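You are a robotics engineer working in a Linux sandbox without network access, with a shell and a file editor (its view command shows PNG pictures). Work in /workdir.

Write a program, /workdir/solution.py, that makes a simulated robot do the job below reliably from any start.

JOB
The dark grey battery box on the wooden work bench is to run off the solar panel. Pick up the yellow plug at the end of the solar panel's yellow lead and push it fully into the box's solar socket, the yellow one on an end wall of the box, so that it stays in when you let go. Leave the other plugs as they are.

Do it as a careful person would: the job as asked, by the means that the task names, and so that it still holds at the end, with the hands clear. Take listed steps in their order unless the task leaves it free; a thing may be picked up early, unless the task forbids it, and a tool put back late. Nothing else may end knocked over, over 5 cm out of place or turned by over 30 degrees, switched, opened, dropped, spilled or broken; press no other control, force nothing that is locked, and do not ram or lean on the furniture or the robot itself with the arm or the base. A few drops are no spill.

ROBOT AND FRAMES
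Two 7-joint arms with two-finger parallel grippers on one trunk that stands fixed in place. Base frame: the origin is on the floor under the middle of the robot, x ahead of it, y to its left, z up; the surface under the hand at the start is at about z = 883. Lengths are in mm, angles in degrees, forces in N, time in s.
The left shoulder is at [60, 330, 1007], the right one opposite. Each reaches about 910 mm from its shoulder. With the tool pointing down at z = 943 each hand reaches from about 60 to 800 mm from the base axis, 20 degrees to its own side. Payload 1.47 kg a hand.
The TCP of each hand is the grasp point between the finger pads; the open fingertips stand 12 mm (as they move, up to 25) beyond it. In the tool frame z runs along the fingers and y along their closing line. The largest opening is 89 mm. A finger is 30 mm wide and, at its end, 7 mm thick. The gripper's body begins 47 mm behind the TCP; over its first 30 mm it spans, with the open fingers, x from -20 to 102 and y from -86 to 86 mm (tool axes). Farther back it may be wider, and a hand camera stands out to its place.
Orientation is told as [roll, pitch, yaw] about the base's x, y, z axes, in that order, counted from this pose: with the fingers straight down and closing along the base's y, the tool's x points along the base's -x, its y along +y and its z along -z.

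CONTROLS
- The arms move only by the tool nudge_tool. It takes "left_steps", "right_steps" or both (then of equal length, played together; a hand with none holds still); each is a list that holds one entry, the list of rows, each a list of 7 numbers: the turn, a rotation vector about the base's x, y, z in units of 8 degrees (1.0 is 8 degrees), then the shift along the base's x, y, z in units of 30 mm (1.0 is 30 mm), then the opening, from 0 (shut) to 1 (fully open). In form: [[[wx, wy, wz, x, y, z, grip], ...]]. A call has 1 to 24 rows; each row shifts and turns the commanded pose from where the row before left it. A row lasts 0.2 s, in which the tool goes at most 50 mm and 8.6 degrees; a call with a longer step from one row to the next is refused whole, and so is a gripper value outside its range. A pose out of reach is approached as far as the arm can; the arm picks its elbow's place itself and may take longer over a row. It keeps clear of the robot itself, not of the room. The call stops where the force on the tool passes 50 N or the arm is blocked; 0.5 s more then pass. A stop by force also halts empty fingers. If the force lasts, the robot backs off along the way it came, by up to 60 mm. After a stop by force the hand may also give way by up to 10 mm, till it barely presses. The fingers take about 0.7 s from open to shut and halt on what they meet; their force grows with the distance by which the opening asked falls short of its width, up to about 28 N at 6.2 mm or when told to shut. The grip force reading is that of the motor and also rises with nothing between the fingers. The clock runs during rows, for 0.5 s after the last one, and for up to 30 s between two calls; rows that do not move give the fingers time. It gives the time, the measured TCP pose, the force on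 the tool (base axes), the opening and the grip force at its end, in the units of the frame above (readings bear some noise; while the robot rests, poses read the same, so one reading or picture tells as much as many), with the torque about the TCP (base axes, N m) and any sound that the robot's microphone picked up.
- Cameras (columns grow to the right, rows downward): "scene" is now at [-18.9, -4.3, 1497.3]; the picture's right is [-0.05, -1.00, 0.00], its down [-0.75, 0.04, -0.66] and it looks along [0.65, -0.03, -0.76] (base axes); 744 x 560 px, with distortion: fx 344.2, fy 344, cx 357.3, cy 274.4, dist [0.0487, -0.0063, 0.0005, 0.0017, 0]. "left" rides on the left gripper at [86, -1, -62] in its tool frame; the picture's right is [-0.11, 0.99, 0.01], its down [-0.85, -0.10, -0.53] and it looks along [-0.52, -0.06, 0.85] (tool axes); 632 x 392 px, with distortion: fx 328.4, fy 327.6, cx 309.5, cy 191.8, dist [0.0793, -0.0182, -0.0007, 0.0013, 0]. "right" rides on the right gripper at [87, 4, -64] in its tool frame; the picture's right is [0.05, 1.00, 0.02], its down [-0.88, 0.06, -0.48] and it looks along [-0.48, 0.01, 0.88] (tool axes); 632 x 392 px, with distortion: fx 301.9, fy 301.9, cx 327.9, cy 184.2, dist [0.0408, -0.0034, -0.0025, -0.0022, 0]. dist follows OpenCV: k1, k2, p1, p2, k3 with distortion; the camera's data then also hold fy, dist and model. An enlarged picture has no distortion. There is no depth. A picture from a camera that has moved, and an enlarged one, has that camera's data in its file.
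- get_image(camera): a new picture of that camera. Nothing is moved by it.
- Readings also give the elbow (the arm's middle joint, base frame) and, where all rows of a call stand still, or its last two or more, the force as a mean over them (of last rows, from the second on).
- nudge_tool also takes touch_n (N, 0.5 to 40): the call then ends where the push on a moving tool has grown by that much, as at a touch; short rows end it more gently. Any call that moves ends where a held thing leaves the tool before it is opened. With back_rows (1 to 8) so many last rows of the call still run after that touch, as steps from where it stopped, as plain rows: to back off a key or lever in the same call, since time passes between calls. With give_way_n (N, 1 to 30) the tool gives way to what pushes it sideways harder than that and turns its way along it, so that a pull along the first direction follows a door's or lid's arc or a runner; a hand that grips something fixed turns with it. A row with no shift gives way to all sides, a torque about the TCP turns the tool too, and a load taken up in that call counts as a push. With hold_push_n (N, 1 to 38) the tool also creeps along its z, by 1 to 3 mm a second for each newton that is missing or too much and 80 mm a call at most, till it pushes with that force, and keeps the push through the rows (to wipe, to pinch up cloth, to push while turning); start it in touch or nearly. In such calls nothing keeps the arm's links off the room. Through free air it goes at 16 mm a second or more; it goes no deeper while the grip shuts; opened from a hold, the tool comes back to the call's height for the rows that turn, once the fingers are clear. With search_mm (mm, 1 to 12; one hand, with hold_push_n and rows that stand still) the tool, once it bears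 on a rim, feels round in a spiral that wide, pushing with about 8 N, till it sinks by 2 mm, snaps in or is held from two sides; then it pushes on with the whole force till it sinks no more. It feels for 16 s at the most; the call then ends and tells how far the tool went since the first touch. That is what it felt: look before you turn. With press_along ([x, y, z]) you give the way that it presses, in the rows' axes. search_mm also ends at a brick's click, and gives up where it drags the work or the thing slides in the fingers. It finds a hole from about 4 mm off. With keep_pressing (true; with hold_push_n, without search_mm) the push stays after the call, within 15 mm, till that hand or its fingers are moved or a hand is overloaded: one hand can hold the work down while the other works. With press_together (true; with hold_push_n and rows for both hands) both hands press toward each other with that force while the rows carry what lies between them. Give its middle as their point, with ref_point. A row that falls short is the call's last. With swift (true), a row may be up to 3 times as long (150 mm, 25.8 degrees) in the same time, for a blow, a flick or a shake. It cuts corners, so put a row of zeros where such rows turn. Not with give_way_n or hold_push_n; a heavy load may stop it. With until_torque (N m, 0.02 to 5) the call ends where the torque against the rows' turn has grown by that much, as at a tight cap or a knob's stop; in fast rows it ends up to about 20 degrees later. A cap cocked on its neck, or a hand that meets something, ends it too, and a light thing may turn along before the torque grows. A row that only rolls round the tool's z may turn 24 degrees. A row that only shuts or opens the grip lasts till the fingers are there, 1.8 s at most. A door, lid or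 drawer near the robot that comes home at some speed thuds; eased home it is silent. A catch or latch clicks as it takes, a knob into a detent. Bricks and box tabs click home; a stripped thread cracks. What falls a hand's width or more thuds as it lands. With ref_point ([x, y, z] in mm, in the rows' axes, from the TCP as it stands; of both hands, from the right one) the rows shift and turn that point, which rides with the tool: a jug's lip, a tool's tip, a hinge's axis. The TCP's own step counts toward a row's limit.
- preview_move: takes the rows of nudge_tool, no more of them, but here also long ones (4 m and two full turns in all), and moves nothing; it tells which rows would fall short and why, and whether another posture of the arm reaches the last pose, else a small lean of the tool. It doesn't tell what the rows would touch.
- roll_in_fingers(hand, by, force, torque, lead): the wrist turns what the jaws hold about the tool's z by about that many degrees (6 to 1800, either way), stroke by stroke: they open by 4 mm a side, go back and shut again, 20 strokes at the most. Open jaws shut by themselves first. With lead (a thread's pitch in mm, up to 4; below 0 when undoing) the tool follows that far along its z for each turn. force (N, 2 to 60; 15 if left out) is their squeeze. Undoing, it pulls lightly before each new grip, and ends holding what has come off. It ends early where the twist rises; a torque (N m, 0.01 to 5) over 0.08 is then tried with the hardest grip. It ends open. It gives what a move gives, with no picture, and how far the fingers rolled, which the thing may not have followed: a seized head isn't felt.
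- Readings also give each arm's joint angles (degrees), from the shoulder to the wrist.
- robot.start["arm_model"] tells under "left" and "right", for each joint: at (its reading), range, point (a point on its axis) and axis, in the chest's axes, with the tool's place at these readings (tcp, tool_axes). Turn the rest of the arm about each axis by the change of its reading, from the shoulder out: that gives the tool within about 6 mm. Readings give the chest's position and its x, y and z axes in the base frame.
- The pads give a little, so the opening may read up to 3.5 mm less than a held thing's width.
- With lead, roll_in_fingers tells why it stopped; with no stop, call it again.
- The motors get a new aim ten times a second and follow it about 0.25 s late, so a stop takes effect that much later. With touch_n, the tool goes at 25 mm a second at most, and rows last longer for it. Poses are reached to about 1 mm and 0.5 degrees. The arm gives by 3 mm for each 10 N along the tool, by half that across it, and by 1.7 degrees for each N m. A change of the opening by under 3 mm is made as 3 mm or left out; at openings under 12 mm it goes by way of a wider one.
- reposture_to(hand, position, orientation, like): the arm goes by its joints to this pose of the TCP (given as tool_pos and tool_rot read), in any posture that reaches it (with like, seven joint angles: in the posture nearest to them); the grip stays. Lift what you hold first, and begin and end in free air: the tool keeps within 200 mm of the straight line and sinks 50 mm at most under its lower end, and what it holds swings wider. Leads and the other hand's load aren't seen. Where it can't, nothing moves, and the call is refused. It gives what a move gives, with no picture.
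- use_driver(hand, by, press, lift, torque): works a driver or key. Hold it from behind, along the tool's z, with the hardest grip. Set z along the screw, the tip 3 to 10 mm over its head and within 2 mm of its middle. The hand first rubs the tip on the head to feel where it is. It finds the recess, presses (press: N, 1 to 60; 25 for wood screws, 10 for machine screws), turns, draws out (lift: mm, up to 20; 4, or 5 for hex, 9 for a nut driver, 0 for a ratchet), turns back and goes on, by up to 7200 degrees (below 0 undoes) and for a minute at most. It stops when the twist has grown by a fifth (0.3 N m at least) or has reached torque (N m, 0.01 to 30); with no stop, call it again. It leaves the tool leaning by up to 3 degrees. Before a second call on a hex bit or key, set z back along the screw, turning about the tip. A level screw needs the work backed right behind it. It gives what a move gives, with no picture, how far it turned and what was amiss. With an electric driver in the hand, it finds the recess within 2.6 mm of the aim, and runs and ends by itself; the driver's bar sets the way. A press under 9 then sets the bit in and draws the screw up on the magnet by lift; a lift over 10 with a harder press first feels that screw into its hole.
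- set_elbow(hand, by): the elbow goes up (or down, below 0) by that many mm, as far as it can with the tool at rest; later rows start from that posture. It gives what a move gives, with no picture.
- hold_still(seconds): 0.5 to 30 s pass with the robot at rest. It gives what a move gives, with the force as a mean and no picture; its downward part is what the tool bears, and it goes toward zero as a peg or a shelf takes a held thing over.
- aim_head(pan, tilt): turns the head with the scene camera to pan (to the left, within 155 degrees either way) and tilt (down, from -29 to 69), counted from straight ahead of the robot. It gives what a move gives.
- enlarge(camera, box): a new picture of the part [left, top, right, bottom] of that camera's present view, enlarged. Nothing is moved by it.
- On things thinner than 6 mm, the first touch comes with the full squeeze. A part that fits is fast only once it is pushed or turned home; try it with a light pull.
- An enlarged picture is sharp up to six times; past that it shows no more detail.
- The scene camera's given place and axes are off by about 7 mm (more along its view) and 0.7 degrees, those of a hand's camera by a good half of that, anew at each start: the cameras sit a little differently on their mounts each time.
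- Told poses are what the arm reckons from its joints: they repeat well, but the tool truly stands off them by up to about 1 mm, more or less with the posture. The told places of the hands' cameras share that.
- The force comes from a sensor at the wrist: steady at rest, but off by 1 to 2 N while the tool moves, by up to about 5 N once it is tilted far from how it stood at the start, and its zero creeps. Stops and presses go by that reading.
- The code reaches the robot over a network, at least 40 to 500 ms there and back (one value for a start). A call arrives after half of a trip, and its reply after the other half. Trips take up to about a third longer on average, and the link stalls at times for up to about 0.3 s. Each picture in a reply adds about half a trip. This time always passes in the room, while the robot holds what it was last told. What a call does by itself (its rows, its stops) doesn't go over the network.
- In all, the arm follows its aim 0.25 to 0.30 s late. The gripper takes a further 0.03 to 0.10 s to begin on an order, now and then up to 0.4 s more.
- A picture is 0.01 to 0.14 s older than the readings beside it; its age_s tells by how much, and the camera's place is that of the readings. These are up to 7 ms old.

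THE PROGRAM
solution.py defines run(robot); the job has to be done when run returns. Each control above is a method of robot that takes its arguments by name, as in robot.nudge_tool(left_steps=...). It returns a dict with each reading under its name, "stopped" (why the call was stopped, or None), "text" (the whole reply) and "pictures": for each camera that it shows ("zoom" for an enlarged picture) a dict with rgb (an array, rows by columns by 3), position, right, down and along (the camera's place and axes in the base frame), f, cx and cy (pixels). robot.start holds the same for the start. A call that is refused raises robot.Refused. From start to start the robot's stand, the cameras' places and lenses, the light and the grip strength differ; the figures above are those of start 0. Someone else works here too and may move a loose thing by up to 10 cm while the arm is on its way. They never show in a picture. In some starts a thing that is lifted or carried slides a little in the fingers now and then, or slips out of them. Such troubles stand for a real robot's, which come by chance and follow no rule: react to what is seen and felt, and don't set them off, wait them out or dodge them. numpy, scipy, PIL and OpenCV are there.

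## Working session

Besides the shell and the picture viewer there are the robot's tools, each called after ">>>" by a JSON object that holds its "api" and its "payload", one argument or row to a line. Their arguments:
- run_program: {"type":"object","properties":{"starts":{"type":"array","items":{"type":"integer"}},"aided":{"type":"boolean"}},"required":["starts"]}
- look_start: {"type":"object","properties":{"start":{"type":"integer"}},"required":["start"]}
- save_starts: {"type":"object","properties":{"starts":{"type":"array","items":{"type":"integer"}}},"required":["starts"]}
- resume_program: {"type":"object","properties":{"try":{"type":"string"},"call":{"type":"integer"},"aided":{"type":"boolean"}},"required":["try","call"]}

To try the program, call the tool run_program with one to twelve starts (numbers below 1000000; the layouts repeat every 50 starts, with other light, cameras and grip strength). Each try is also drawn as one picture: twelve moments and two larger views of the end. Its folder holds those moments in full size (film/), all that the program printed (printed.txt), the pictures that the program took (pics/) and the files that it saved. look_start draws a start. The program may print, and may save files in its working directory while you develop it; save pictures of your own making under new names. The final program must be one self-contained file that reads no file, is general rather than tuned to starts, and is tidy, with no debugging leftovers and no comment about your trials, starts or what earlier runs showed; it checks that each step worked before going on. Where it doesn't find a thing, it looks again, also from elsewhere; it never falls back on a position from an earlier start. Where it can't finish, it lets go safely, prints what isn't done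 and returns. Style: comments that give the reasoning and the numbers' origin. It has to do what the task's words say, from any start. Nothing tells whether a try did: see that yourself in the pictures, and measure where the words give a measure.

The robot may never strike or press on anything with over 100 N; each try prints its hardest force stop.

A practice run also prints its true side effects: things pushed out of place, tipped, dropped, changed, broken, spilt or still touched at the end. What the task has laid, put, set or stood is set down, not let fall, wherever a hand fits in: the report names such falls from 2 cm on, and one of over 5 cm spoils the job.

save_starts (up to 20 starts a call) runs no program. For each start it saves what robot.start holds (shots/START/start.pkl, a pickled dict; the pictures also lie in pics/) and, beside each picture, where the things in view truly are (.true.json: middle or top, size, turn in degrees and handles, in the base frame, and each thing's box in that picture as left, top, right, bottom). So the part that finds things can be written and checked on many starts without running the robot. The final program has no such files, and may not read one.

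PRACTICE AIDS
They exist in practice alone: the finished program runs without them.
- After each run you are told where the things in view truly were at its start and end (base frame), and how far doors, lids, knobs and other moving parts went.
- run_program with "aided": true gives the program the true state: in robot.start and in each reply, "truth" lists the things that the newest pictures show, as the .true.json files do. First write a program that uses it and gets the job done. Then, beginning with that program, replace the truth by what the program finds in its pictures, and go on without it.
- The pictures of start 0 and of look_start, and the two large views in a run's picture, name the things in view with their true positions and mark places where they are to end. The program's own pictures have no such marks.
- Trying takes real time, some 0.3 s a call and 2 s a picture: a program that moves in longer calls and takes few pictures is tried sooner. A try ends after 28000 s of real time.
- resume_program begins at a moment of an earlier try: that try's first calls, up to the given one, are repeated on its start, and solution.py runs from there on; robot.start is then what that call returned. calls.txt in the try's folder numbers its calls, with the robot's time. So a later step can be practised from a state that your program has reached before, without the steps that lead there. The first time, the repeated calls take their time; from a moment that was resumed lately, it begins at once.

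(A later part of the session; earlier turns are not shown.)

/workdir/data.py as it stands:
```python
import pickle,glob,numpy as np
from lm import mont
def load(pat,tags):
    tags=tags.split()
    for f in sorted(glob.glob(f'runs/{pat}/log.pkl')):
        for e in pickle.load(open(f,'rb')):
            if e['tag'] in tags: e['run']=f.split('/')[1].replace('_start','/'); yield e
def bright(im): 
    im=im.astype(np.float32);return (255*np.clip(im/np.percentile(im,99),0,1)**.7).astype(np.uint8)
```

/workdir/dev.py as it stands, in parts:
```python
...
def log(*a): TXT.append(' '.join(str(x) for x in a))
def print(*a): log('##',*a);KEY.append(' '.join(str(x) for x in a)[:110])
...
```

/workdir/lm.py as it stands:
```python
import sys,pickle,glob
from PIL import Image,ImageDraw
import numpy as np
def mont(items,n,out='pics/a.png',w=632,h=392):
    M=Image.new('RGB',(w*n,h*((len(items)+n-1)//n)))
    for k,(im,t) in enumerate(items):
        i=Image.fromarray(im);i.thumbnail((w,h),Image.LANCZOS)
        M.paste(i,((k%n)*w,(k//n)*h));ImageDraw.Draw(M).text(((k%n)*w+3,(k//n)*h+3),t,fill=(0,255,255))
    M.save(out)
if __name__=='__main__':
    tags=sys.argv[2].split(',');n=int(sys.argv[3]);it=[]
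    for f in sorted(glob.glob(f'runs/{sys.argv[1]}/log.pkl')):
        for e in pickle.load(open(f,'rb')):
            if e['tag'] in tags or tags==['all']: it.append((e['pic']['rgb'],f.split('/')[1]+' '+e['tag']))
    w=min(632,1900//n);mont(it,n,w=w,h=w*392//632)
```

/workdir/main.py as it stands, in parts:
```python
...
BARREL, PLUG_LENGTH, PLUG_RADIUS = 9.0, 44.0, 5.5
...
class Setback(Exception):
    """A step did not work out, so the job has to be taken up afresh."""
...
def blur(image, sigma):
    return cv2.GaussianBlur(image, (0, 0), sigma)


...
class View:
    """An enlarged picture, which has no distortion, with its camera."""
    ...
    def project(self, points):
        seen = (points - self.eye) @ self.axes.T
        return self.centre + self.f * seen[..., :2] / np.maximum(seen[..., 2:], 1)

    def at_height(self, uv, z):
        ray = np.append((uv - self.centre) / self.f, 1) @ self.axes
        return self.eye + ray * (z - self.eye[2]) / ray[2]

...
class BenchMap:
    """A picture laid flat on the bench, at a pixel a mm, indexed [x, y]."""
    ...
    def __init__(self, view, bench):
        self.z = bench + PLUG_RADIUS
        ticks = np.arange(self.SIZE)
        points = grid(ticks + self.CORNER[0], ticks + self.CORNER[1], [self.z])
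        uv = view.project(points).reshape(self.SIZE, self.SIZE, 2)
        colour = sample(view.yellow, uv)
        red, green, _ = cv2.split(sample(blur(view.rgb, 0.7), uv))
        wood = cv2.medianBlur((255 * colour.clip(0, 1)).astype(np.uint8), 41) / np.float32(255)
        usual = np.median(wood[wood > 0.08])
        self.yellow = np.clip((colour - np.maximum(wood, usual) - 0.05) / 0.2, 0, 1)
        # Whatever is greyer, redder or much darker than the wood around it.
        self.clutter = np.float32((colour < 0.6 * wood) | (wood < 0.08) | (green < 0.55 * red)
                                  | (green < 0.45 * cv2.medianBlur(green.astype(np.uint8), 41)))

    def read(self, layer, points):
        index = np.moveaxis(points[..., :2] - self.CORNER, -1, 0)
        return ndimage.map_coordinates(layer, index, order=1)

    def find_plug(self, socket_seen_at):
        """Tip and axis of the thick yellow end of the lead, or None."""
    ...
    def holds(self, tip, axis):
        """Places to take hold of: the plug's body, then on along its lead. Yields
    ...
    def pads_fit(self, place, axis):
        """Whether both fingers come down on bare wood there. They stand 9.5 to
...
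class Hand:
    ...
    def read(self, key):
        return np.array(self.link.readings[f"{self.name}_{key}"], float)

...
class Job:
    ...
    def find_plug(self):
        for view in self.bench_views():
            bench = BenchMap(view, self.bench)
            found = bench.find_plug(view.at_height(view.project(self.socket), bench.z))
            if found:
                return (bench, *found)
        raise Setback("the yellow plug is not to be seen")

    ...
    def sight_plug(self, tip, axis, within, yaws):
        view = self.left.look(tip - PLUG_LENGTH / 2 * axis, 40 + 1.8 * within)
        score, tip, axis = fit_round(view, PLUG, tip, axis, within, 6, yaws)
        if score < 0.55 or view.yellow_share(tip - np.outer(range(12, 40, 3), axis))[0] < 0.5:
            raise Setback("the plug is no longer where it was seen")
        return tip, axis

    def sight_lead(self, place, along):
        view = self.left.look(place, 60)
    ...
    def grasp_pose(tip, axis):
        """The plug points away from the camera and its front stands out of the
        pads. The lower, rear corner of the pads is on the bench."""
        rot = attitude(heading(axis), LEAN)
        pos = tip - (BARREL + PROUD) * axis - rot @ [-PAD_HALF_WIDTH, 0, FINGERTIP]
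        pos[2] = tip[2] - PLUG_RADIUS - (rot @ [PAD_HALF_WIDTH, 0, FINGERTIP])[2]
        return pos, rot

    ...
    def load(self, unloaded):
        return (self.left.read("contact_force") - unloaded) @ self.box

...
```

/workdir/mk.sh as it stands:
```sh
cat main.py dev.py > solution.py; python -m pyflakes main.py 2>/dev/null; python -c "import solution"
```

```bash
cd /workdir && cut -c1-210 runs/018_start0/full.txt | grep -v "tip_offset" | sed -e 's/stopped in row.*/STOP/' | head -130
```

```text
1 get_ready/move r 1.2 [330.3, -170.5, 1150.0] [0.1, 22.1, 0.1] F [-0.2, 0.0, -0.2] o 18.9 0.1 q [67, -16, -36, 98, 2, 112, -145]  
   PIC 0 get_ready/calibrate right | plug [532.0, 101.0, 888.0] hd 50.0 tilt 90 inhand [-165.6, -37.5, 336.0] relsock [-217.4, 201.7, -63.0] sock [760.0, -89.0, 951.0] 3.0
     fit 1.74 [319.4, -173.3, 1141.2] moved [2.5, -2.8, 3.0] yaw 0.0 0.7s
3 get_ready/move r 3.6 [329.1, -329.8, 1199.8] [0.2, -0.1, 0.0] F [0.1, 0.4, -0.4] o 18.9 0.0 q [60, -43, -29, 106, -21, 111, -149]  
4 get_ready/raise_elbow r 4.9 [329.4, -329.5, 1200.3] [0.1, 0.0, -0.1] F [0.2, -0.1, -0.4] o 18.9 0.0 q [25, -34, -13, 107, -8, 106, -168]  
5 get_ready/move l 6.1 [329.4, 170.0, 1150.4] [-0.2, 21.9, -0.1] F [-0.2, 0.1, -0.1] o 18.9 0.1 q [55, -14, -26, 99, 5, 112, -148]  
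   PIC 1 get_ready/calibrate left | plug [532.0, 101.0, 888.0] hd 50.0 tilt 90 inhand [-286.0, -68.1, 168.1] relsock [-217.4, 201.7, -63.0] sock [760.0, -89.0, 951.0] 3.0
     fit 1.90 [318.6, 170.8, 1142.5] moved [2.6, 0.8, 4.0] yaw 0.0 0.6s
7 get_ready/move l 8.3 [330.6, 280.0, 1149.7] [0.0, 0.1, 20.0] F [0.0, -0.5, -0.3] o 18.9 0.0 q [44, -39, -19, 118, -12, 99, -132]  
8 get_ready/raise_elbow l 9.3 [330.9, 279.9, 1149.5] [0.1, 0.1, 19.9] F [0.1, 0.4, -0.4] o 18.9 0.2 q [35, -37, -14, 118, -8, 98, -137]  
   PIC 2 find_socket/survey scene | plug [532.0, 101.0, 888.0] hd 50.0 tilt 90 inhand [-128.7, -236.8, 261.5] relsock [-217.4, 201.7, -63.0] sock [760.0, -89.0, 951.0] 3.0
11 find_socket/travel/move l 13.6 [646.8, 42.0, 1062.0] [0.0, -25.0, 0.4] F [-0.2, 0.4, 0.4] o 18.9 0.1 q [39, 18, -11, 86, -10, 54, -146]  
12 find_socket/travel/raise_elbow l 14.5 [646.7, 42.1, 1060.5] [0.0, -25.0, 0.4] F [-0.2, 0.2, -0.2] o 18.9 0.1 q [39, 18, -11, 86, -10, 53, -146]  
   PIC 3 find_socket/sight_socket left | plug [532.0, 101.0, 888.0] hd 50.0 tilt 90 inhand [176.5, 59.7, 108.0] relsock [-217.4, 201.7, -63.0] sock [760.0, -89.0, 951.0] 3.0
   PIC 4 find_socket/sight_socket left | plug [532.0, 101.0, 888.0] hd 50.0 tilt 90 inhand [176.5, 59.7, 108.0] relsock [-217.4, 201.7, -63.0] sock [760.0, -89.0, 951.0] 3.0
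     fit 1.44 [761.0, -88.6, 952.3] moved [-4.4, 5.5, 1.3] yaw 2.8 4.4s
15 find_socket/retrace/step_back/move l 21.9 [330.0, 280.1, 1149.7] [-0.1, 0.3, 19.8] F [0.4, -0.3, 0.1] o 18.9 0.0 q [32, -37, -13, 118, -7, 98, -139]  
16 find_socket/retrace/step_back/raise_elbow l 22.8 [330.4, 279.8, 1149.6] [0.0, 0.3, 19.8] F [0.4, -0.1, -0.1] o 18.9 0.0 q [32, -37, -13, 118, -7, 98, -139]  
  == take_socket ([761.0, -88.6, 952.3], 2.8, 'err', [1.3, 0.4, 1.3])
   PIC 5 pick_up/find_plug/bench_views/survey scene | plug [532.0, 101.0, 888.0] hd 50.0 tilt 90 inhand [-130.5, -236.5, 260.9] relsock [-217.4, 201.7, -63.0] sock [760.0, -89.0, 951.0] 3.0
  == find_plug ([539.2, 99.2, 889.8], 45.0)
19 pick_up/grasp_plug/hover/travel/move l 28.3 [534.3, 93.4, 981.8] [0.1, -5.0, 44.9] F [0.4, 0.0, -0.6] o 18.9 0.0 q [34, 10, -6, 102, -4, 66, -105]  
   PIC 6 pick_up/grasp_plug/sight_plug left | plug [532.0, 101.0, 888.0] hd 50.0 tilt 90 inhand [4.5, 6.8, 93.8] relsock [-217.4, 201.7, -63.0] sock [760.0, -89.0, 951.0] 3.0
     fit 0.99 [546.8, 117.4, 890.0] moved [-8.3, 2.3, 0.2] yaw 5.1 1.1s
  == sight_plug ([532.4, 100.1, 890.0], 50.1)
21 pick_up/grasp_plug/move l 30.6 [526.3, 92.7, 931.9] [0.0, -5.3, 50.0] F [0.4, -0.3, -0.4] o 18.9 0.2 q [34, 11, -6, 109, -4, 58, -98]  
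   PIC 7 pick_up/grasp_plug/sight_plug left | plug [532.0, 101.0, 888.0] hd 50.0 tilt 90 inhand [-5.9, 1.0, 44.6] relsock [-217.4, 201.7, -63.0] sock [760.0, -89.0, 951.0] 3.0
     fit 0.79 [546.5, 118.3, 888.7] moved [-0.4, 0.9, -1.2] yaw 0.5 0.1s
  == sight_plug ([532.2, 100.9, 888.7], 50.6)
23 pick_up/grasp_plug/close_on/settle/move l 32.4 [526.5, 93.6, 918.3] [0.2, -5.0, 50.7] F [0.0, -0.1, -0.5] o 18.9 0.0 q [34, 12, -5, 110, -4, 56, -98]  
24 pick_up/grasp_plug/close_on/settle l 33.1 [526.6, 94.8, 918.4] [0.2, -5.0, 50.7] F [0.2, 0.1, -0.2] o 18.9 0.1 q [34, 12, -6, 110, -4, 56, -98]  
25 pick_up/grasp_plug/close_on/feel l 36.5 [526.5, 94.6, 909.1] [0.2, -4.9, 50.7] F [0.1, 0.2, 0.4] o 18.9 0.0 q [34, 12, -5, 111, -4, 55, -98] STOP
26 pick_up/grasp_plug/close_on/grip l 37.8 [526.5, 94.5, 909.1] [0.2, -5.0, 50.7] F [0.3, -0.2, -0.3] o 11.1 27.7 q [34, 12, -5, 111, -4, 55, -98]  
27 hold_box/travel/move r 40.5 [431.1, -299.9, 1200.0] [-0.2, 0.2, -70.0] F [0.9, -0.2, 0.0] o 0.0 22.9 q [12, -14, -6, 93, -1, 101, -103]  
28 hold_box/travel/move r 43.8 [698.1, -113.0, 1151.3] [37.7, 26.9, -110.6] F [0.1, 1.1, -0.4] o 0.0 22.5 q [17, 8, 2, 96, -15, 31, -30]  
   PIC 8 hold_box/sight_socket right | plug [531.0, 101.0, 888.0] hd 51.0 tilt 90 inhand [-5.8, 0.5, 21.6] relsock [-218.4, 201.7, -63.0] sock [760.0, -89.0, 951.0] 3.0
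   PIC 9 hold_box/sight_socket right | plug [531.0, 101.0, 888.0] hd 51.0 tilt 90 inhand [-5.8, 0.5, 21.6] relsock [-218.4, 201.7, -63.0] sock [760.0, -89.0, 951.0] 3.0
     fit 1.11 [758.1, -88.8, 951.9] moved [2.3, -0.3, -0.4] yaw -0.0 2.9s
31 hold_box/travel/move r 48.0 [759.3, -113.1, 1095.8] [37.1, 27.1, -110.9] F [0.3, 0.9, -0.8] o 0.0 22.9 q [15, 21, 2, 87, -14, 26, -31]  
32 hold_box/feel r 50.3 [759.2, -113.7, 1080.1] [37.5, 27.3, -110.9] F [0.5, 0.9, 1.2] o 0.0 22.3 q [16, 22, 2, 89, -15, 23, -30] STOP
33 hold_box r 52.0 [757.9, -113.5, 1078.2] [40.3, 28.3, -109.5] F [-0.3, -0.3, 27.5] o 0.0 23.1 q [17, 21, 0, 92, -18, 19, -28]  
34 carry/step_back/move l 54.2 [535.2, 94.1, 981.0] [0.0, -4.8, 45.0] F [0.3, 0.1, -1.1] o 10.7 27.9 q [32, 10, -4, 102, -4, 65, -105]  
35 carry/travel/move l 55.9 [559.5, 19.9, 1004.2] [0.4, -35.5, 19.4] F [0.0, -0.2, -0.4] o 10.7 28.1 q [42, 9, -1, 107, -40, 51, -97]  
36 carry/travel/move l 58.3 [614.7, 7.7, 987.6] [76.7, -40.4, -58.3] F [-0.4, 0.0, -0.7] o 11.1 28.1 q [54, 25, -6, 106, -92, 67, -97]  
37 carry/travel/move l 60.3 [727.7, -16.0, 1000.4] [80.0, -0.6, -92.0] F [0.0, -0.5, -0.5] o 11.1 27.6 q [45, 32, -15, 92, -121, 32, -129]  
38 carry/travel/raise_elbow l 61.2 [727.4, -16.0, 1000.8] [80.1, -0.7, -91.9] F [-0.1, -0.5, -0.4] o 11.1 28.0 q [45, 32, -15, 92, -121, 32, -128]  
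39 enter/take_aim/move l 62.9 [738.2, -46.5, 955.5] [80.0, -0.7, -92.4] F [-0.6, -0.3, -1.0] o 11.1 28.1 q [45, 40, -13, 86, -120, 34, -127]  
   PIC 10 enter/take_aim left | plug [759.0, -54.0, 953.0] hd -86.0 tilt 90 inhand [-6.6, 1.1, 21.2] relsock [1.1, 35.0, 2.0] sock [760.0, -89.0, 951.0] 3.0
   PIC 11 enter/take_aim right | plug [760.0, -53.0, 953.0] hd -86.0 tilt 90 inhand [-5.6, 1.3, 22.2] relsock [2.2, 35.9, 2.0] sock [760.0, -89.0, 951.0] 3.0
     fit 1.74 [759.6, -90.2, 950.5] moved [-1.4, -1.6, -1.8] yaw 0.0 0.0s
     fit 1.00 [758.9, -88.9, 951.6] moved [-2.1, -0.3, -0.7] yaw 0.0 0.7s
  == take_socket ([759.6, -90.2, 950.5], 2.8, 'err', [-0.1, -1.2, -0.5])
     held quality 1.69
     held quality 1.37
  == sight_held_plug ([-30.7, 0.5, 24.5], 6.6, 'centre rel sock', [1.5, 34.4, 1.8])
42 enter/settle/move l 64.9 [738.3, -56.5, 953.1] [80.2, -1.5, -93.6] F [0.0, -0.3, -0.6] o 10.7 27.5 q [45, 41, -13, 85, -121, 34, -125]  
43 enter/settle l 65.7 [737.5, -55.7, 954.0] [80.2, -1.5, -93.6] F [0.1, -0.4, -0.4] o 10.7 28.1 q [45, 41, -13, 85, -121, 34, -125]  
44 enter l 66.8 [737.6, -55.6, 954.1] [80.2, -1.5, -93.6] F [0.0, -0.5, -0.5] o 10.7 27.9 q [45, 41, -13, 85, -121, 34, -125]  
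45 enter/feel l 69.2 [737.8, -61.5, 953.5] [80.1, -1.4, -93.2] F [2.3, -0.1, -2.3] o 10.7 28.4 q [45, 42, -13, 84, -119, 34, -127] STOP
  == load ([2.3, 0.3, -1.8], 'right', [0.6, -0.5, 32.1])
46 push_home/push l 70.0 [737.9, -61.4, 953.5] [80.2, -1.3, -93.5] F [-0.2, 2.9, -1.1] o 10.7 27.6 q [45, 42, -13, 84, -120, 34, -127]  
  == load ([-0.0, 3.4, -0.6], 'right', [0.9, -0.6, 32.1])
47 push_home/push l 70.7 [737.8, -61.5, 953.5] [80.2, -1.3, -93.2] F [-0.2, 4.4, -0.9] o 10.7 27.8 q [45, 42, -13, 84, -120, 34, -127]  
  == load ([0.0, 4.9, -0.4], 'right', [0.7, -0.7, 32.1])
48 push_home/push l 71.5 [737.7, -62.0, 953.5] [80.3, -1.2, -93.0] F [0.8, 5.4, -0.7] o 10.7 27.8 q [45, 42, -13, 84, -119, 34, -127]  
  == load ([1.1, 5.9, -0.2], 'right', [0.7, -0.9, 32.1])
49 push_home/push l 72.3 [737.6, -63.1, 953.5] [80.3, -1.2, -92.9] F [-0.4, 7.3, -0.9] o 10.7 28.5 q [45, 42, -13, 83, -119, 34, -128]  
  == load ([-0.0, 7.8, -0.4], 'right', [0.6, -0.9, 32.1])
50 push_home/push l 73.0 [737.8, -63.5, 953.7] [80.3, -1.1, -92.7] F [0.0, 8.6, -0.8] o 10.7 28.1 q [45, 42, -13, 83, -118, 35, -128]  
  == load ([0.4, 9.1, -0.3], 'right', [0.7, -0.9, 32.1])
51 push_home/push l 73.8 [737.5, -64.2, 953.6] [80.3, -1.1, -92.7] F [-0.6, 9.8, -0.7] o 10.7 27.5 q [45, 42, -13, 83, -118, 35, -128]  
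  == load ([-0.1, 10.3, -0.2], 'right', [0.8, -1.0, 32.0])
52 push_home/push l 74.6 [737.6, -65.9, 953.7] [80.3, -1.1, -92.5] F [0.9, 9.7, -1.2] o 10.7 27.7 q [46, 43, -13, 83, -118, 35, -129]  
  == load ([1.4, 10.1, -0.7], 'right', [0.7, -0.9, 31.9])
53 push_home/push l 75.3 [737.7, -68.0, 953.5] [80.4, -1.2, -92.5] F [0.9, 9.7, 0.4] o 10.7 28.5 q [46, 43, -13, 82, -117, 35, -129]  snap
  == load ([1.4, 10.1, 0.9], 'right', [0.9, -0.7, 32.0])
  == load ([1.4, 10.1, 0.9], 'right', [0.9, -0.7, 32.0])
54 push_home/push/ease_off l 76.1 [738.0, -67.9, 953.5] [80.3, -1.2, -93.1] F [2.5, 3.6, -1.2] o 10.7 28.2 q [45, 43, -13, 83, -118, 34, -128]  
  == load ([2.7, 4.0, -0.7], 'right', [0.6, -0.6, 31.8])
55 push_home/push/ease_off l 76.9 [738.1, -67.8, 953.5] [80.3, -1.3, -93.4] F [3.1, 0.5, -1.4] o 10.7 28.1 q [45, 43, -13, 83, -119, 34, -128]  
  == load ([3.1, 0.8, -0.9], 'right', [1.1, -0.5, 32.1])
56 push_home/push/ease_off l 77.7 [738.1, -67.7, 953.4] [80.3, -1.4, -93.4] F [2.6, 0.9, -0.5] o 10.7 27.9 q [45, 43, -13, 83, -119, 34, -127]  
  == load ([2.7, 1.3, -0.0], 'right', [0.6, -0.6, 32.1])
57 push_home/push/ease_off l 78.4 [738.2, -67.7, 953.4] [80.3, -1.5, -93.6] F [1.5, 0.5, 1.2] o 10.7 28.0 q [45, 43, -13, 83, -119, 34, -127]  
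  == load ([1.5, 0.9, 1.7], 'right', [0.7, -0.7, 32.2])
58 push_home/let_go/grip l 79.4 [737.9, -67.5, 952.5] [79.9, -1.5, -93.6] F [-0.1, -0.3, 0.0] o 20.7 0.0 q [45, 43, -13, 83, -119, 34, -128]  
59 push_home/let_go/move l 81.0 [695.9, -61.2, 960.2] [80.0, -1.5, -93.6] F [-0.3, -0.2, -0.5] o 20.7 0.1 q [49, 35, -13, 94, -121, 38, -125]  
   PIC 12 push_home/gap_left right | plug [759.0, -75.0, 951.0] hd -80.0 tilt 91 inhand [-9.6, 1.8, 64.5] relsock [0.0, 14.0, 0.0] sock [760.0, -89.0, 951.0] 3.0
     fit 1.00 [759.6, -90.4, 949.7] moved [-0.0, -0.2, -0.8] yaw -0.2 1.4s
  == take_socket ([759.6, -90.4, 950.5], 2.6, 'err', [-0.1, -1.4, -0.5])
  == gap_left (None, 0.1)
61 retrace/step_back/move l 83.4 [666.0, -48.0, 993.1] [79.9, -1.5, -93.6] F [0.0, -0.1, -1.0] o 20.7 0.2 q [51, 26, -14, 102, -120, 38, -127]  
62 retrace/step_back/raise_elbow l 84.2 [665.8, -48.3, 994.4] [80.0, -1.5, -93.6] F [-0.1, -0.2, -0.4] o 20.7 0.1 q [51, 26, -14, 102, -120, 38, -127]  
63 retrace/step_back/move l 86.3 [614.6, 7.5, 987.4] [77.0, -40.5, -58.7] F [0.2, -0.2, -0.4] o 20.7 0.1 q [56, 25, -9, 106, -92, 66, -97]  
64 retrace/step_back/move l 88.7 [559.6, 19.5, 1005.1] [0.1, -35.4, 19.6] F [0.3, 0.3, -0.5] o 20.7 0.0 q [43, 9, -2, 107, -39, 51, -97]  
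65 lift_off_box r 91.7 [755.3, -112.4, 1123.1] [37.3, 26.9, -110.9] F [0.0, 1.2, -0.2] o 0.0 22.6 q [15, 20, 3, 85, -14, 30, -32]  
   PIC 13 gap_left right | plug [759.0, -75.0, 950.0] hd -77.0 tilt 91 inhand [-94.8, -156.0, 133.7] relsock [0.0, 14.0, -1.0] sock [760.0, -89.0, 951.0] 3.0
     fit 1.05 [759.4, -90.6, 948.0] moved [-0.3, -0.2, -2.5] yaw -0.1 1.3s
  == take_socket ([759.4, -90.6, 950.5], 2.5, 'err', [-0.3, -1.6, -0.5])
  == gap_left (None, 0.2)
67 retrace/step_back/move r 94.1 [698.6, -112.9, 1150.9] [38.0, 27.2, -110.6] F [0.2, 0.9, -0.3] o 0.0 22.7 q [16, 8, 3, 96, -15, 30, -29]  
68 retrace/step_back/move r 96.7 [430.5, -299.5, 1199.5] [-0.4, 0.4, -69.8] F [0.6, 0.1, -0.5] o 0.0 22.5 q [9, -14, -4, 93, 0, 101, -104]  
## Done: the yellow plug is home in the solar socket.
```

```bash
cd /workdir && grep -E "##|PIC.*survey|find_plug|free_spot|left the tool|sight_plug \(" runs/018_start4/full.txt | cut -c1-230 | sed -e 's/inhand.*relsock/relsock/' -e 's/pick_up.find_plug.bench_views.//'
```

```text
   PIC 2 find_socket/survey scene | plug [538.0, 126.0, 890.0] hd 65.0 tilt 90 relsock [-208.7, 235.1, -62.0] sock [763.0, -94.0, 952.0] 4.0
   PIC 5 survey scene | plug [538.0, 126.0, 890.0] hd 65.0 tilt 90 relsock [-208.7, 235.1, -62.0] sock [763.0, -94.0, 952.0] 4.0
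  == find_plug ([532.8, 129.8, 888.3], 60.0)
## Laying the plug where it can be picked up.
  == free_spot ([563.0, 115.3, 888.3], 11.9)
  == sight_plug ([538.3, 126.9, 888.2], 64.7)
   PIC 7 survey scene | plug [564.0, 114.0, 890.0] hd 73.0 tilt 90 relsock [-183.6, 221.4, -62.0] sock [763.0, -94.0, 952.0] 4.0
  == find_plug ([559.0, 117.7, 888.3], 67.5)
## Laying the plug where it can be picked up.
  == free_spot ([514.2, 133.2, 888.3], 4.1)
  == sight_plug ([563.8, 114.9, 888.1], 73.1)
   PIC 9 survey scene | plug [515.0, 131.0, 890.0] hd 77.0 tilt 90 relsock [-231.3, 241.7, -62.0] sock [763.0, -94.0, 952.0] 4.0
  == find_plug ([508.4, 133.6, 888.3], 75.0)
## Laying the plug where it can be picked up.
  == free_spot ([508.5, 179.1, 888.3], 1.4)
  == sight_plug ([514.0, 128.5, 893.8], 76.5)
   PIC 11 survey scene | plug [510.0, 180.0, 890.0] hd 78.0 tilt 90 relsock [-232.9, 291.0, -62.0] sock [763.0, -94.0, 952.0] 4.0
  == find_plug ([503.4, 183.6, 888.3], 75.0)
## Laying the plug where it can be picked up.
  == free_spot ([533.5, 169.1, 888.3], 1.2)
  == sight_plug ([509.5, 178.3, 894.2], 77.6)
   PIC 13 survey scene | plug [535.0, 170.0, 890.0] hd 79.0 tilt 90 relsock [-208.6, 279.2, -62.0] sock [763.0, -94.0, 952.0] 4.0
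  == find_plug ([529.4, 173.6, 888.3], 75.0)
## Laying the plug where it can be picked up.
  == free_spot ([559.5, 159.1, 888.3], 1.1)
  == sight_plug ([534.5, 167.3, 894.0], 78.0)
## Setback: the plug does not come to lie free.
   PIC 15 survey scene | plug [560.0, 161.0, 890.0] hd 78.0 tilt 90 relsock [-184.3, 268.5, -62.0] sock [763.0, -94.0, 952.0] 4.0
  == find_plug ([554.4, 164.6, 888.3], 75.0)
  == sight_plug ([560.3, 163.3, 887.1], 78.1)
  == sight_plug ([560.3, 162.7, 887.7], 77.9)
122 carry/step_back/move l 237.3 [553.1, 155.3, 979.2] [0.4, -5.2, 75.2] F [-0.5, -0.2, 0.6] o 0.0 20.2 q [16, 10, 5, 101, -6, 68, -80] stopped in row 4 (left hand): the held thing left the tool; the commanded pose is now the meas
## Setback: stopped in row 4 (left hand): the held thing left the tool; the commanded pose is now the measured one.
   PIC 20 survey scene | plug [566.0, 160.0, 890.0] hd 74.0 tilt 90 relsock [-178.4, 267.1, -62.0] sock [763.0, -94.0, 952.0] 4.0
  == find_plug ([560.4, 163.6, 888.3], 75.0)
## Laying the plug where it can be picked up.
  == free_spot ([515.5, 164.1, 888.3], -0.0)
  == sight_plug ([565.0, 157.2, 894.8], 73.5)
   PIC 22 survey scene | plug [517.0, 166.0, 890.0] hd 73.0 tilt 90 relsock [-226.8, 276.5, -62.0] sock [763.0, -94.0, 952.0] 4.0
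  == find_plug ([510.4, 169.6, 888.3], 75.0)
## Laying the plug where it can be picked up.
  == free_spot ([540.5, 155.1, 888.3], -0.0)
  == sight_plug ([515.8, 163.9, 893.7], 73.6)
   PIC 24 survey scene | plug [542.0, 156.0, 890.0] hd 73.0 tilt 90 relsock [-202.6, 264.8, -62.0] sock [763.0, -94.0, 952.0] 4.0
  == find_plug ([535.4, 159.6, 888.3], 75.0)
## Laying the plug where it can be picked up.
  == free_spot ([565.5, 145.1, 888.3], -0.1)
  == sight_plug ([540.4, 153.5, 893.8], 73.2)
   PIC 26 survey scene | plug [566.0, 147.0, 890.0] hd 73.0 tilt 90 relsock [-179.3, 254.1, -62.0] sock [763.0, -94.0, 952.0] 4.0
  == find_plug ([561.0, 150.7, 888.3], 67.5)
  == sight_plug ([566.6, 148.8, 887.5], 73.1)
  == sight_plug ([566.6, 148.3, 887.8], 73.0)
## Done: the yellow plug is home in the solar socket.
```

```bash
cd /workdir && cat > ed.py <<'E'
class Ed:
    def __enter__(e): e.s=open('main.py').read();return e
    def rep(e,a,b,new):
        assert e.s.count(a)==1,(a,e.s.count(a))
        i=e.s.index(a);j=e.s.index(b,i) if b else len(e.s);e.s=e.s[:i]+new+e.s[j:]
    def sub(e,a,new):
        assert e.s.count(a)==1,(a,e.s.count(a));e.s=e.s.replace(a,new)
    def __exit__(e,t,*a):
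        if t is None: open('main.py','w').write(e.s)
E
cat > show.py <<'E'
import sys,cv2
from data import *
it=[]
for f in sorted(glob.glob(f'runs/{sys.argv[1]}/log.pkl')):
    for i,e in enumerate(pickle.load(open(f,'rb'))):
        if any(k==str(i) or (not k.isdigit() and k in e['tag']+':'+e['cam']) for k in sys.argv[2].split(',')):
            im=bright(e['pic']['rgb'])
            for s,uv in e['fits']:
                for u,v in uv[::2]:
                    if 0<=u<im.shape[1]-1 and 0<=v<im.shape[0]-1: im[int(v):int(v)+2,int(u):int(u)+2]=(0,255,255)
            it.append((im,f"{f.split('/')[1]} {i} {e['tag'][-22:]} "+' '.join('%.2f'%s for s,_ in e['fits'])))
n=int(sys.argv[3]);w=min(632,1900//n);mont(it[:int(sys.argv[4]) if len(sys.argv)>4 else 99],n,w=w,h=w*392//632)
E
python show.py '018*' 'calibrate,take_aim,gap_left,sight_socket' 4
cat > t6.py <<'E'
from main import *
from data import *
import sys
it=[]
for f in sorted(glob.glob(f'runs/{sys.argv[1]}/log.pkl')):
  for i,e in enumerate(pickle.load(open(f,'rb'))):
    if 'bench_views' not in e['tag']: continue
    v=View(e['pic'],e['corr']);b=BenchMap(v,e['socket'][2]-68);fp=b.find_plug(v.at_height(v.project(e['socket']),b.z))
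    if not fp: print(f,i,'none');continue
    tip,ax=fp
    print(f[5:-8],i,b.pads_fit(Job.grasp_pose(tip,ax)[0],ax),''.join('.x'[not b.pads_fit(q,a)] for w,q,a in b.holds(tip,ax))[:40])
    im=(np.dstack([b.clutter,b.yellow,0*b.yellow])*200).astype(np.uint8);x,y=(tip-25*ax)[:2].astype(int)-b.CORNER
    it.append((cv2.resize(im[x-60:x+60,y-60:y+60][::-1,::-1].copy(),None,fx=2,fy=2),f[5:-8]+' %d'%i))
mont(it,7,w=240,h=240,out='pics/b.png')
E
python t6.py '018*'
```

```text
018_start0 5 True ........................................
018_start4 5 False ....x.x.................................
018_start4 7 False ..x.x.xx................................
018_start4 9 False xxx.x.x.................................
018_start4 11 False xxxxx.x.................................
018_start4 13 False x.x.x...................................
018_start4 15 True ........................................
018_start4 20 False ..x.x...................................
018_start4 22 False ..x.x...................................
018_start4 24 False ..x.x.x.................................
018_start4 26 True ......x.................................
```

View /workdir/pics/a.png

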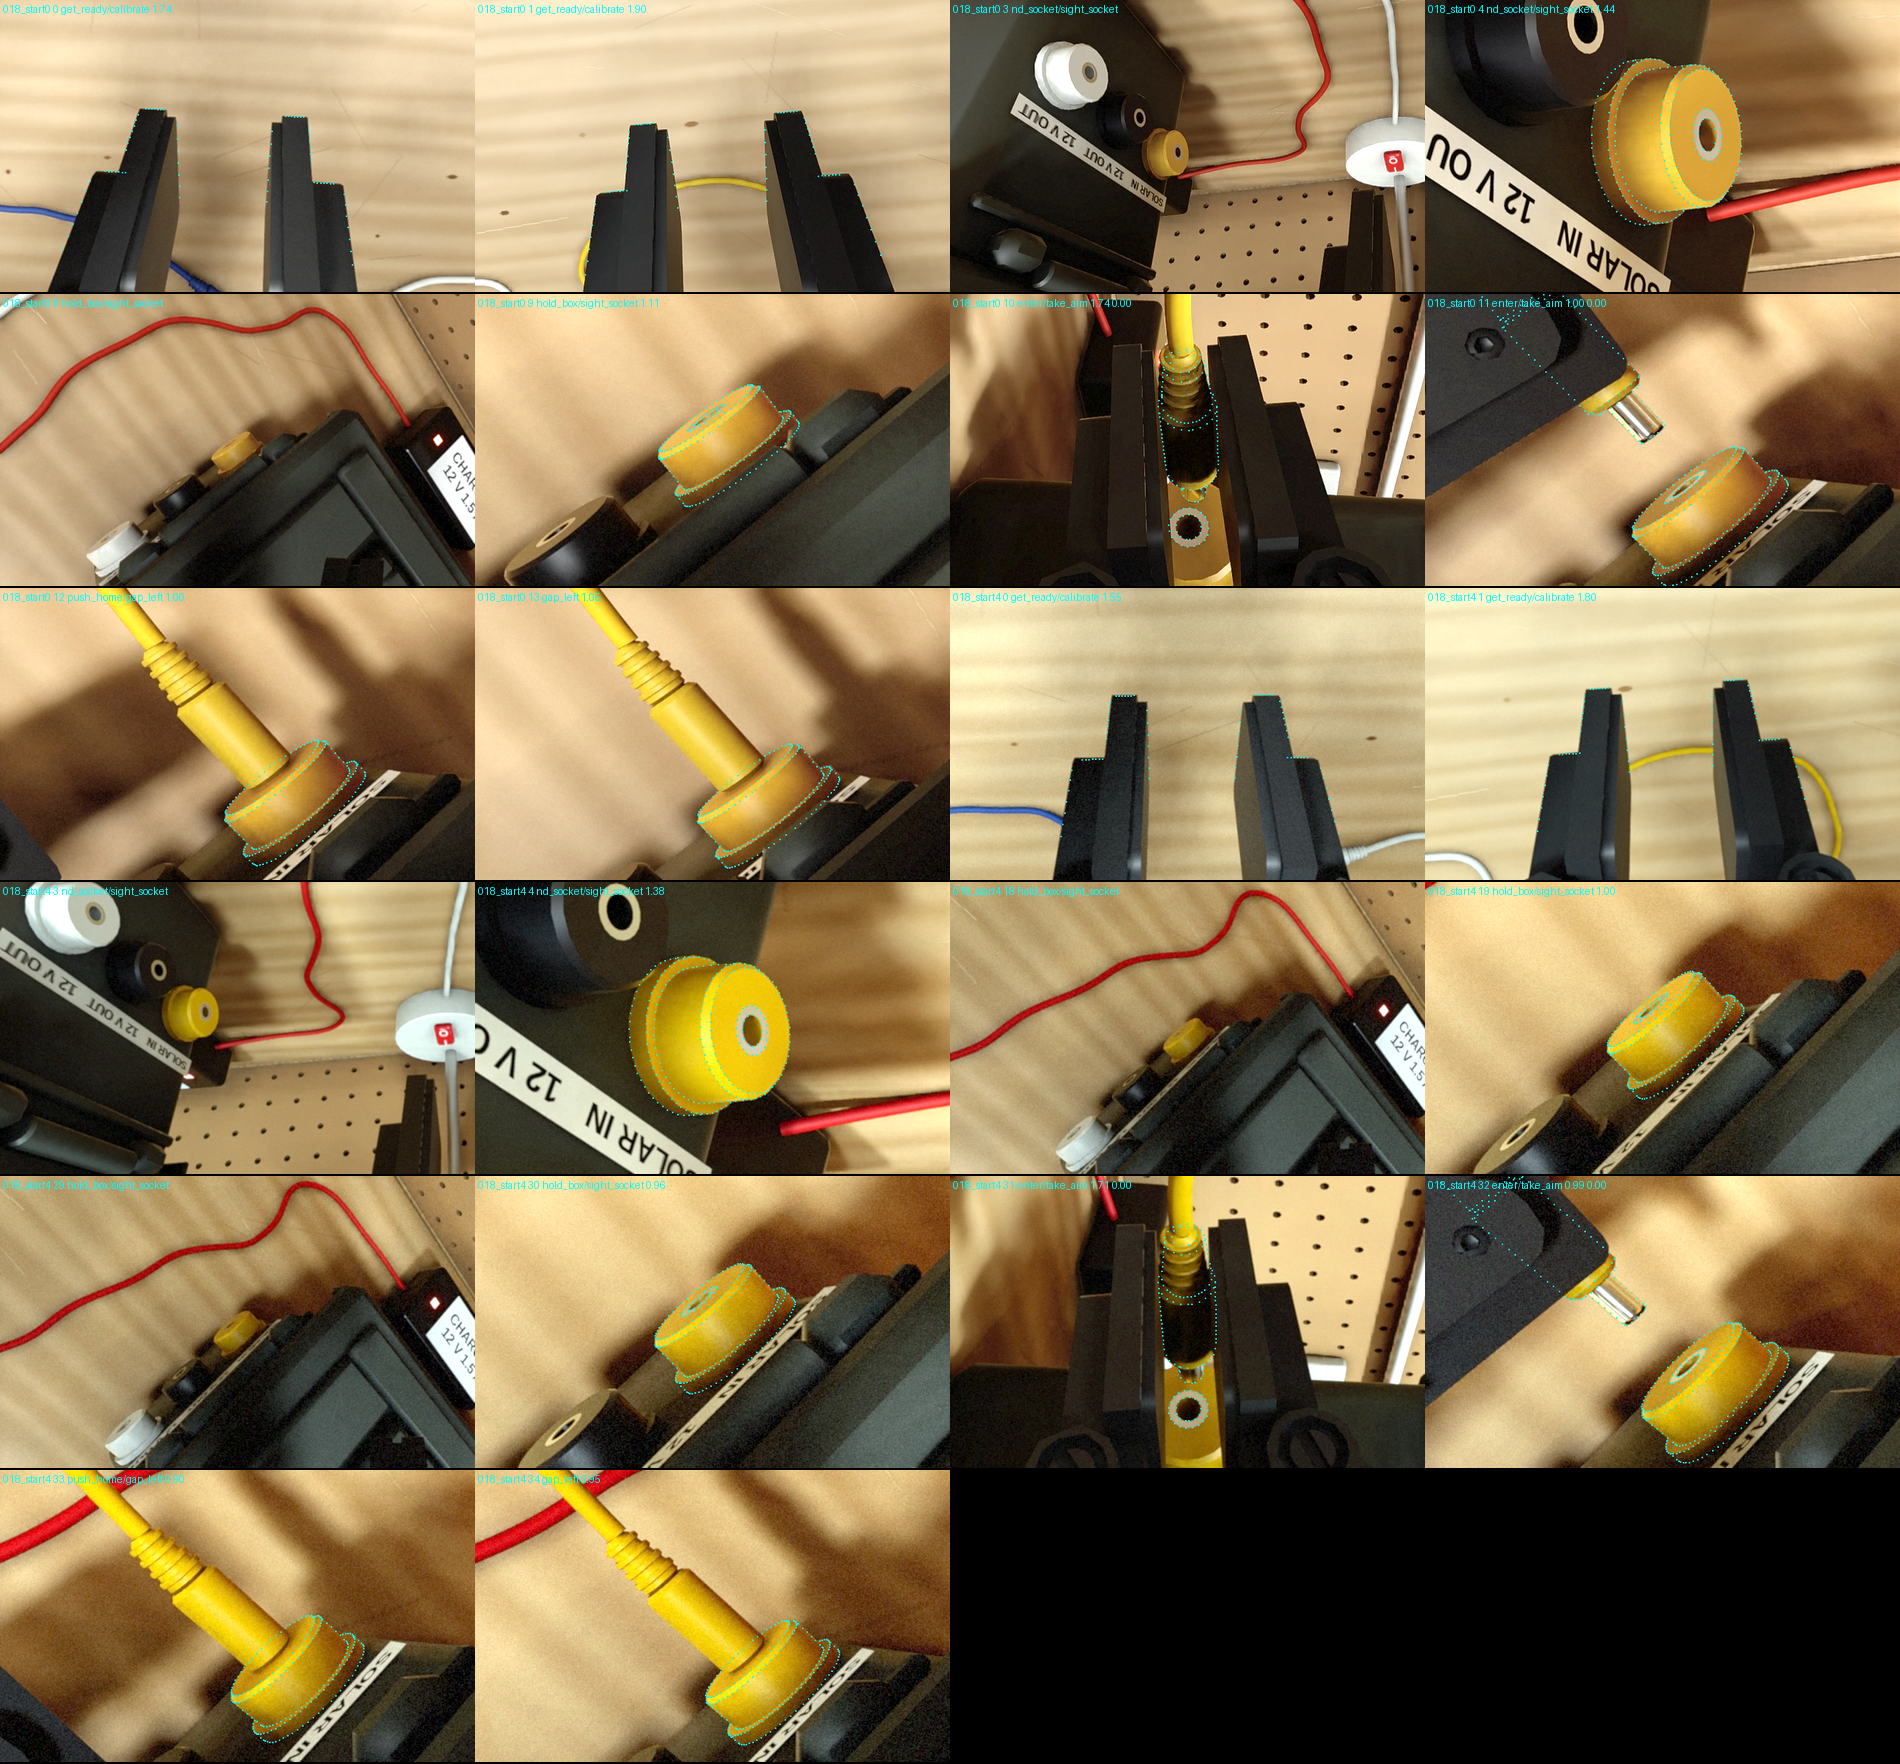

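View /workdir/pics/b.png

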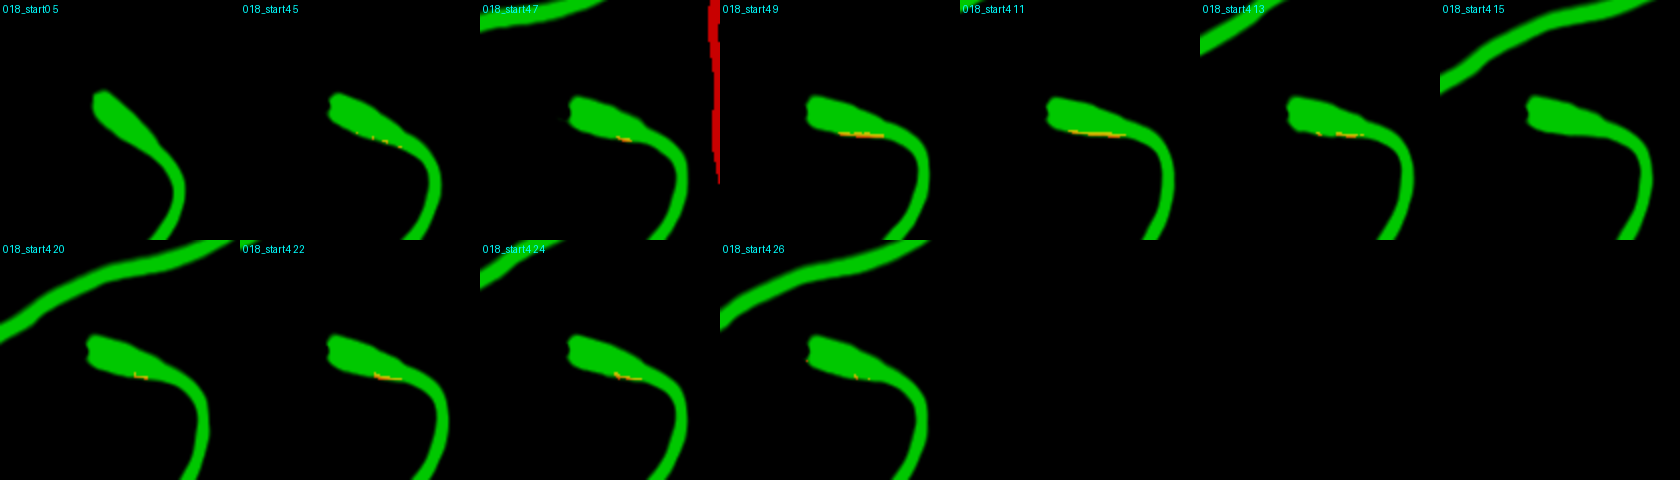

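```bash
cd /workdir && python - <<'E'
from ed import *
with Ed() as e:
    e.rep('        # Whatever is greyer','    def read(self, layer','''        # Whatever is greyer, redder or much darker than the wood around it, but
        # for the shade under the yellow plug itself.
        dark = green < 0.45 * cv2.medianBlur(green.astype(np.uint8), 41)
        self.clutter = np.float32((colour < 0.6 * wood) | (wood < 0.08) | (green < 0.55 * red)
                                  | dark & (blur(self.yellow, 2) < 0.05))

''')
    e.sub('''            raise Setback("the plug is no longer where it was seen")
        return tip, axis''','''            raise Setback("the plug is no longer where it was seen")
        # The bench's height tells the distance better than the plug's size does.
        half = PLUG_LENGTH / 2 * axis
        return view.at_height(view.project(tip - half), self.bench + PLUG_RADIUS) + half, axis''')
E
sh mk.sh; python t6.py '018*'
```

```text
018_start0 5 True ........................................
018_start4 5 True ......x.................................
018_start4 7 True ......xx................................
018_start4 9 True ......x.................................
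018_start4 11 True ........................................
018_start4 13 True ........................................
018_start4 15 True ........................................
018_start4 20 True ........................................
018_start4 22 True ........................................
018_start4 24 True ......x.................................
018_start4 26 True ......x.................................
```

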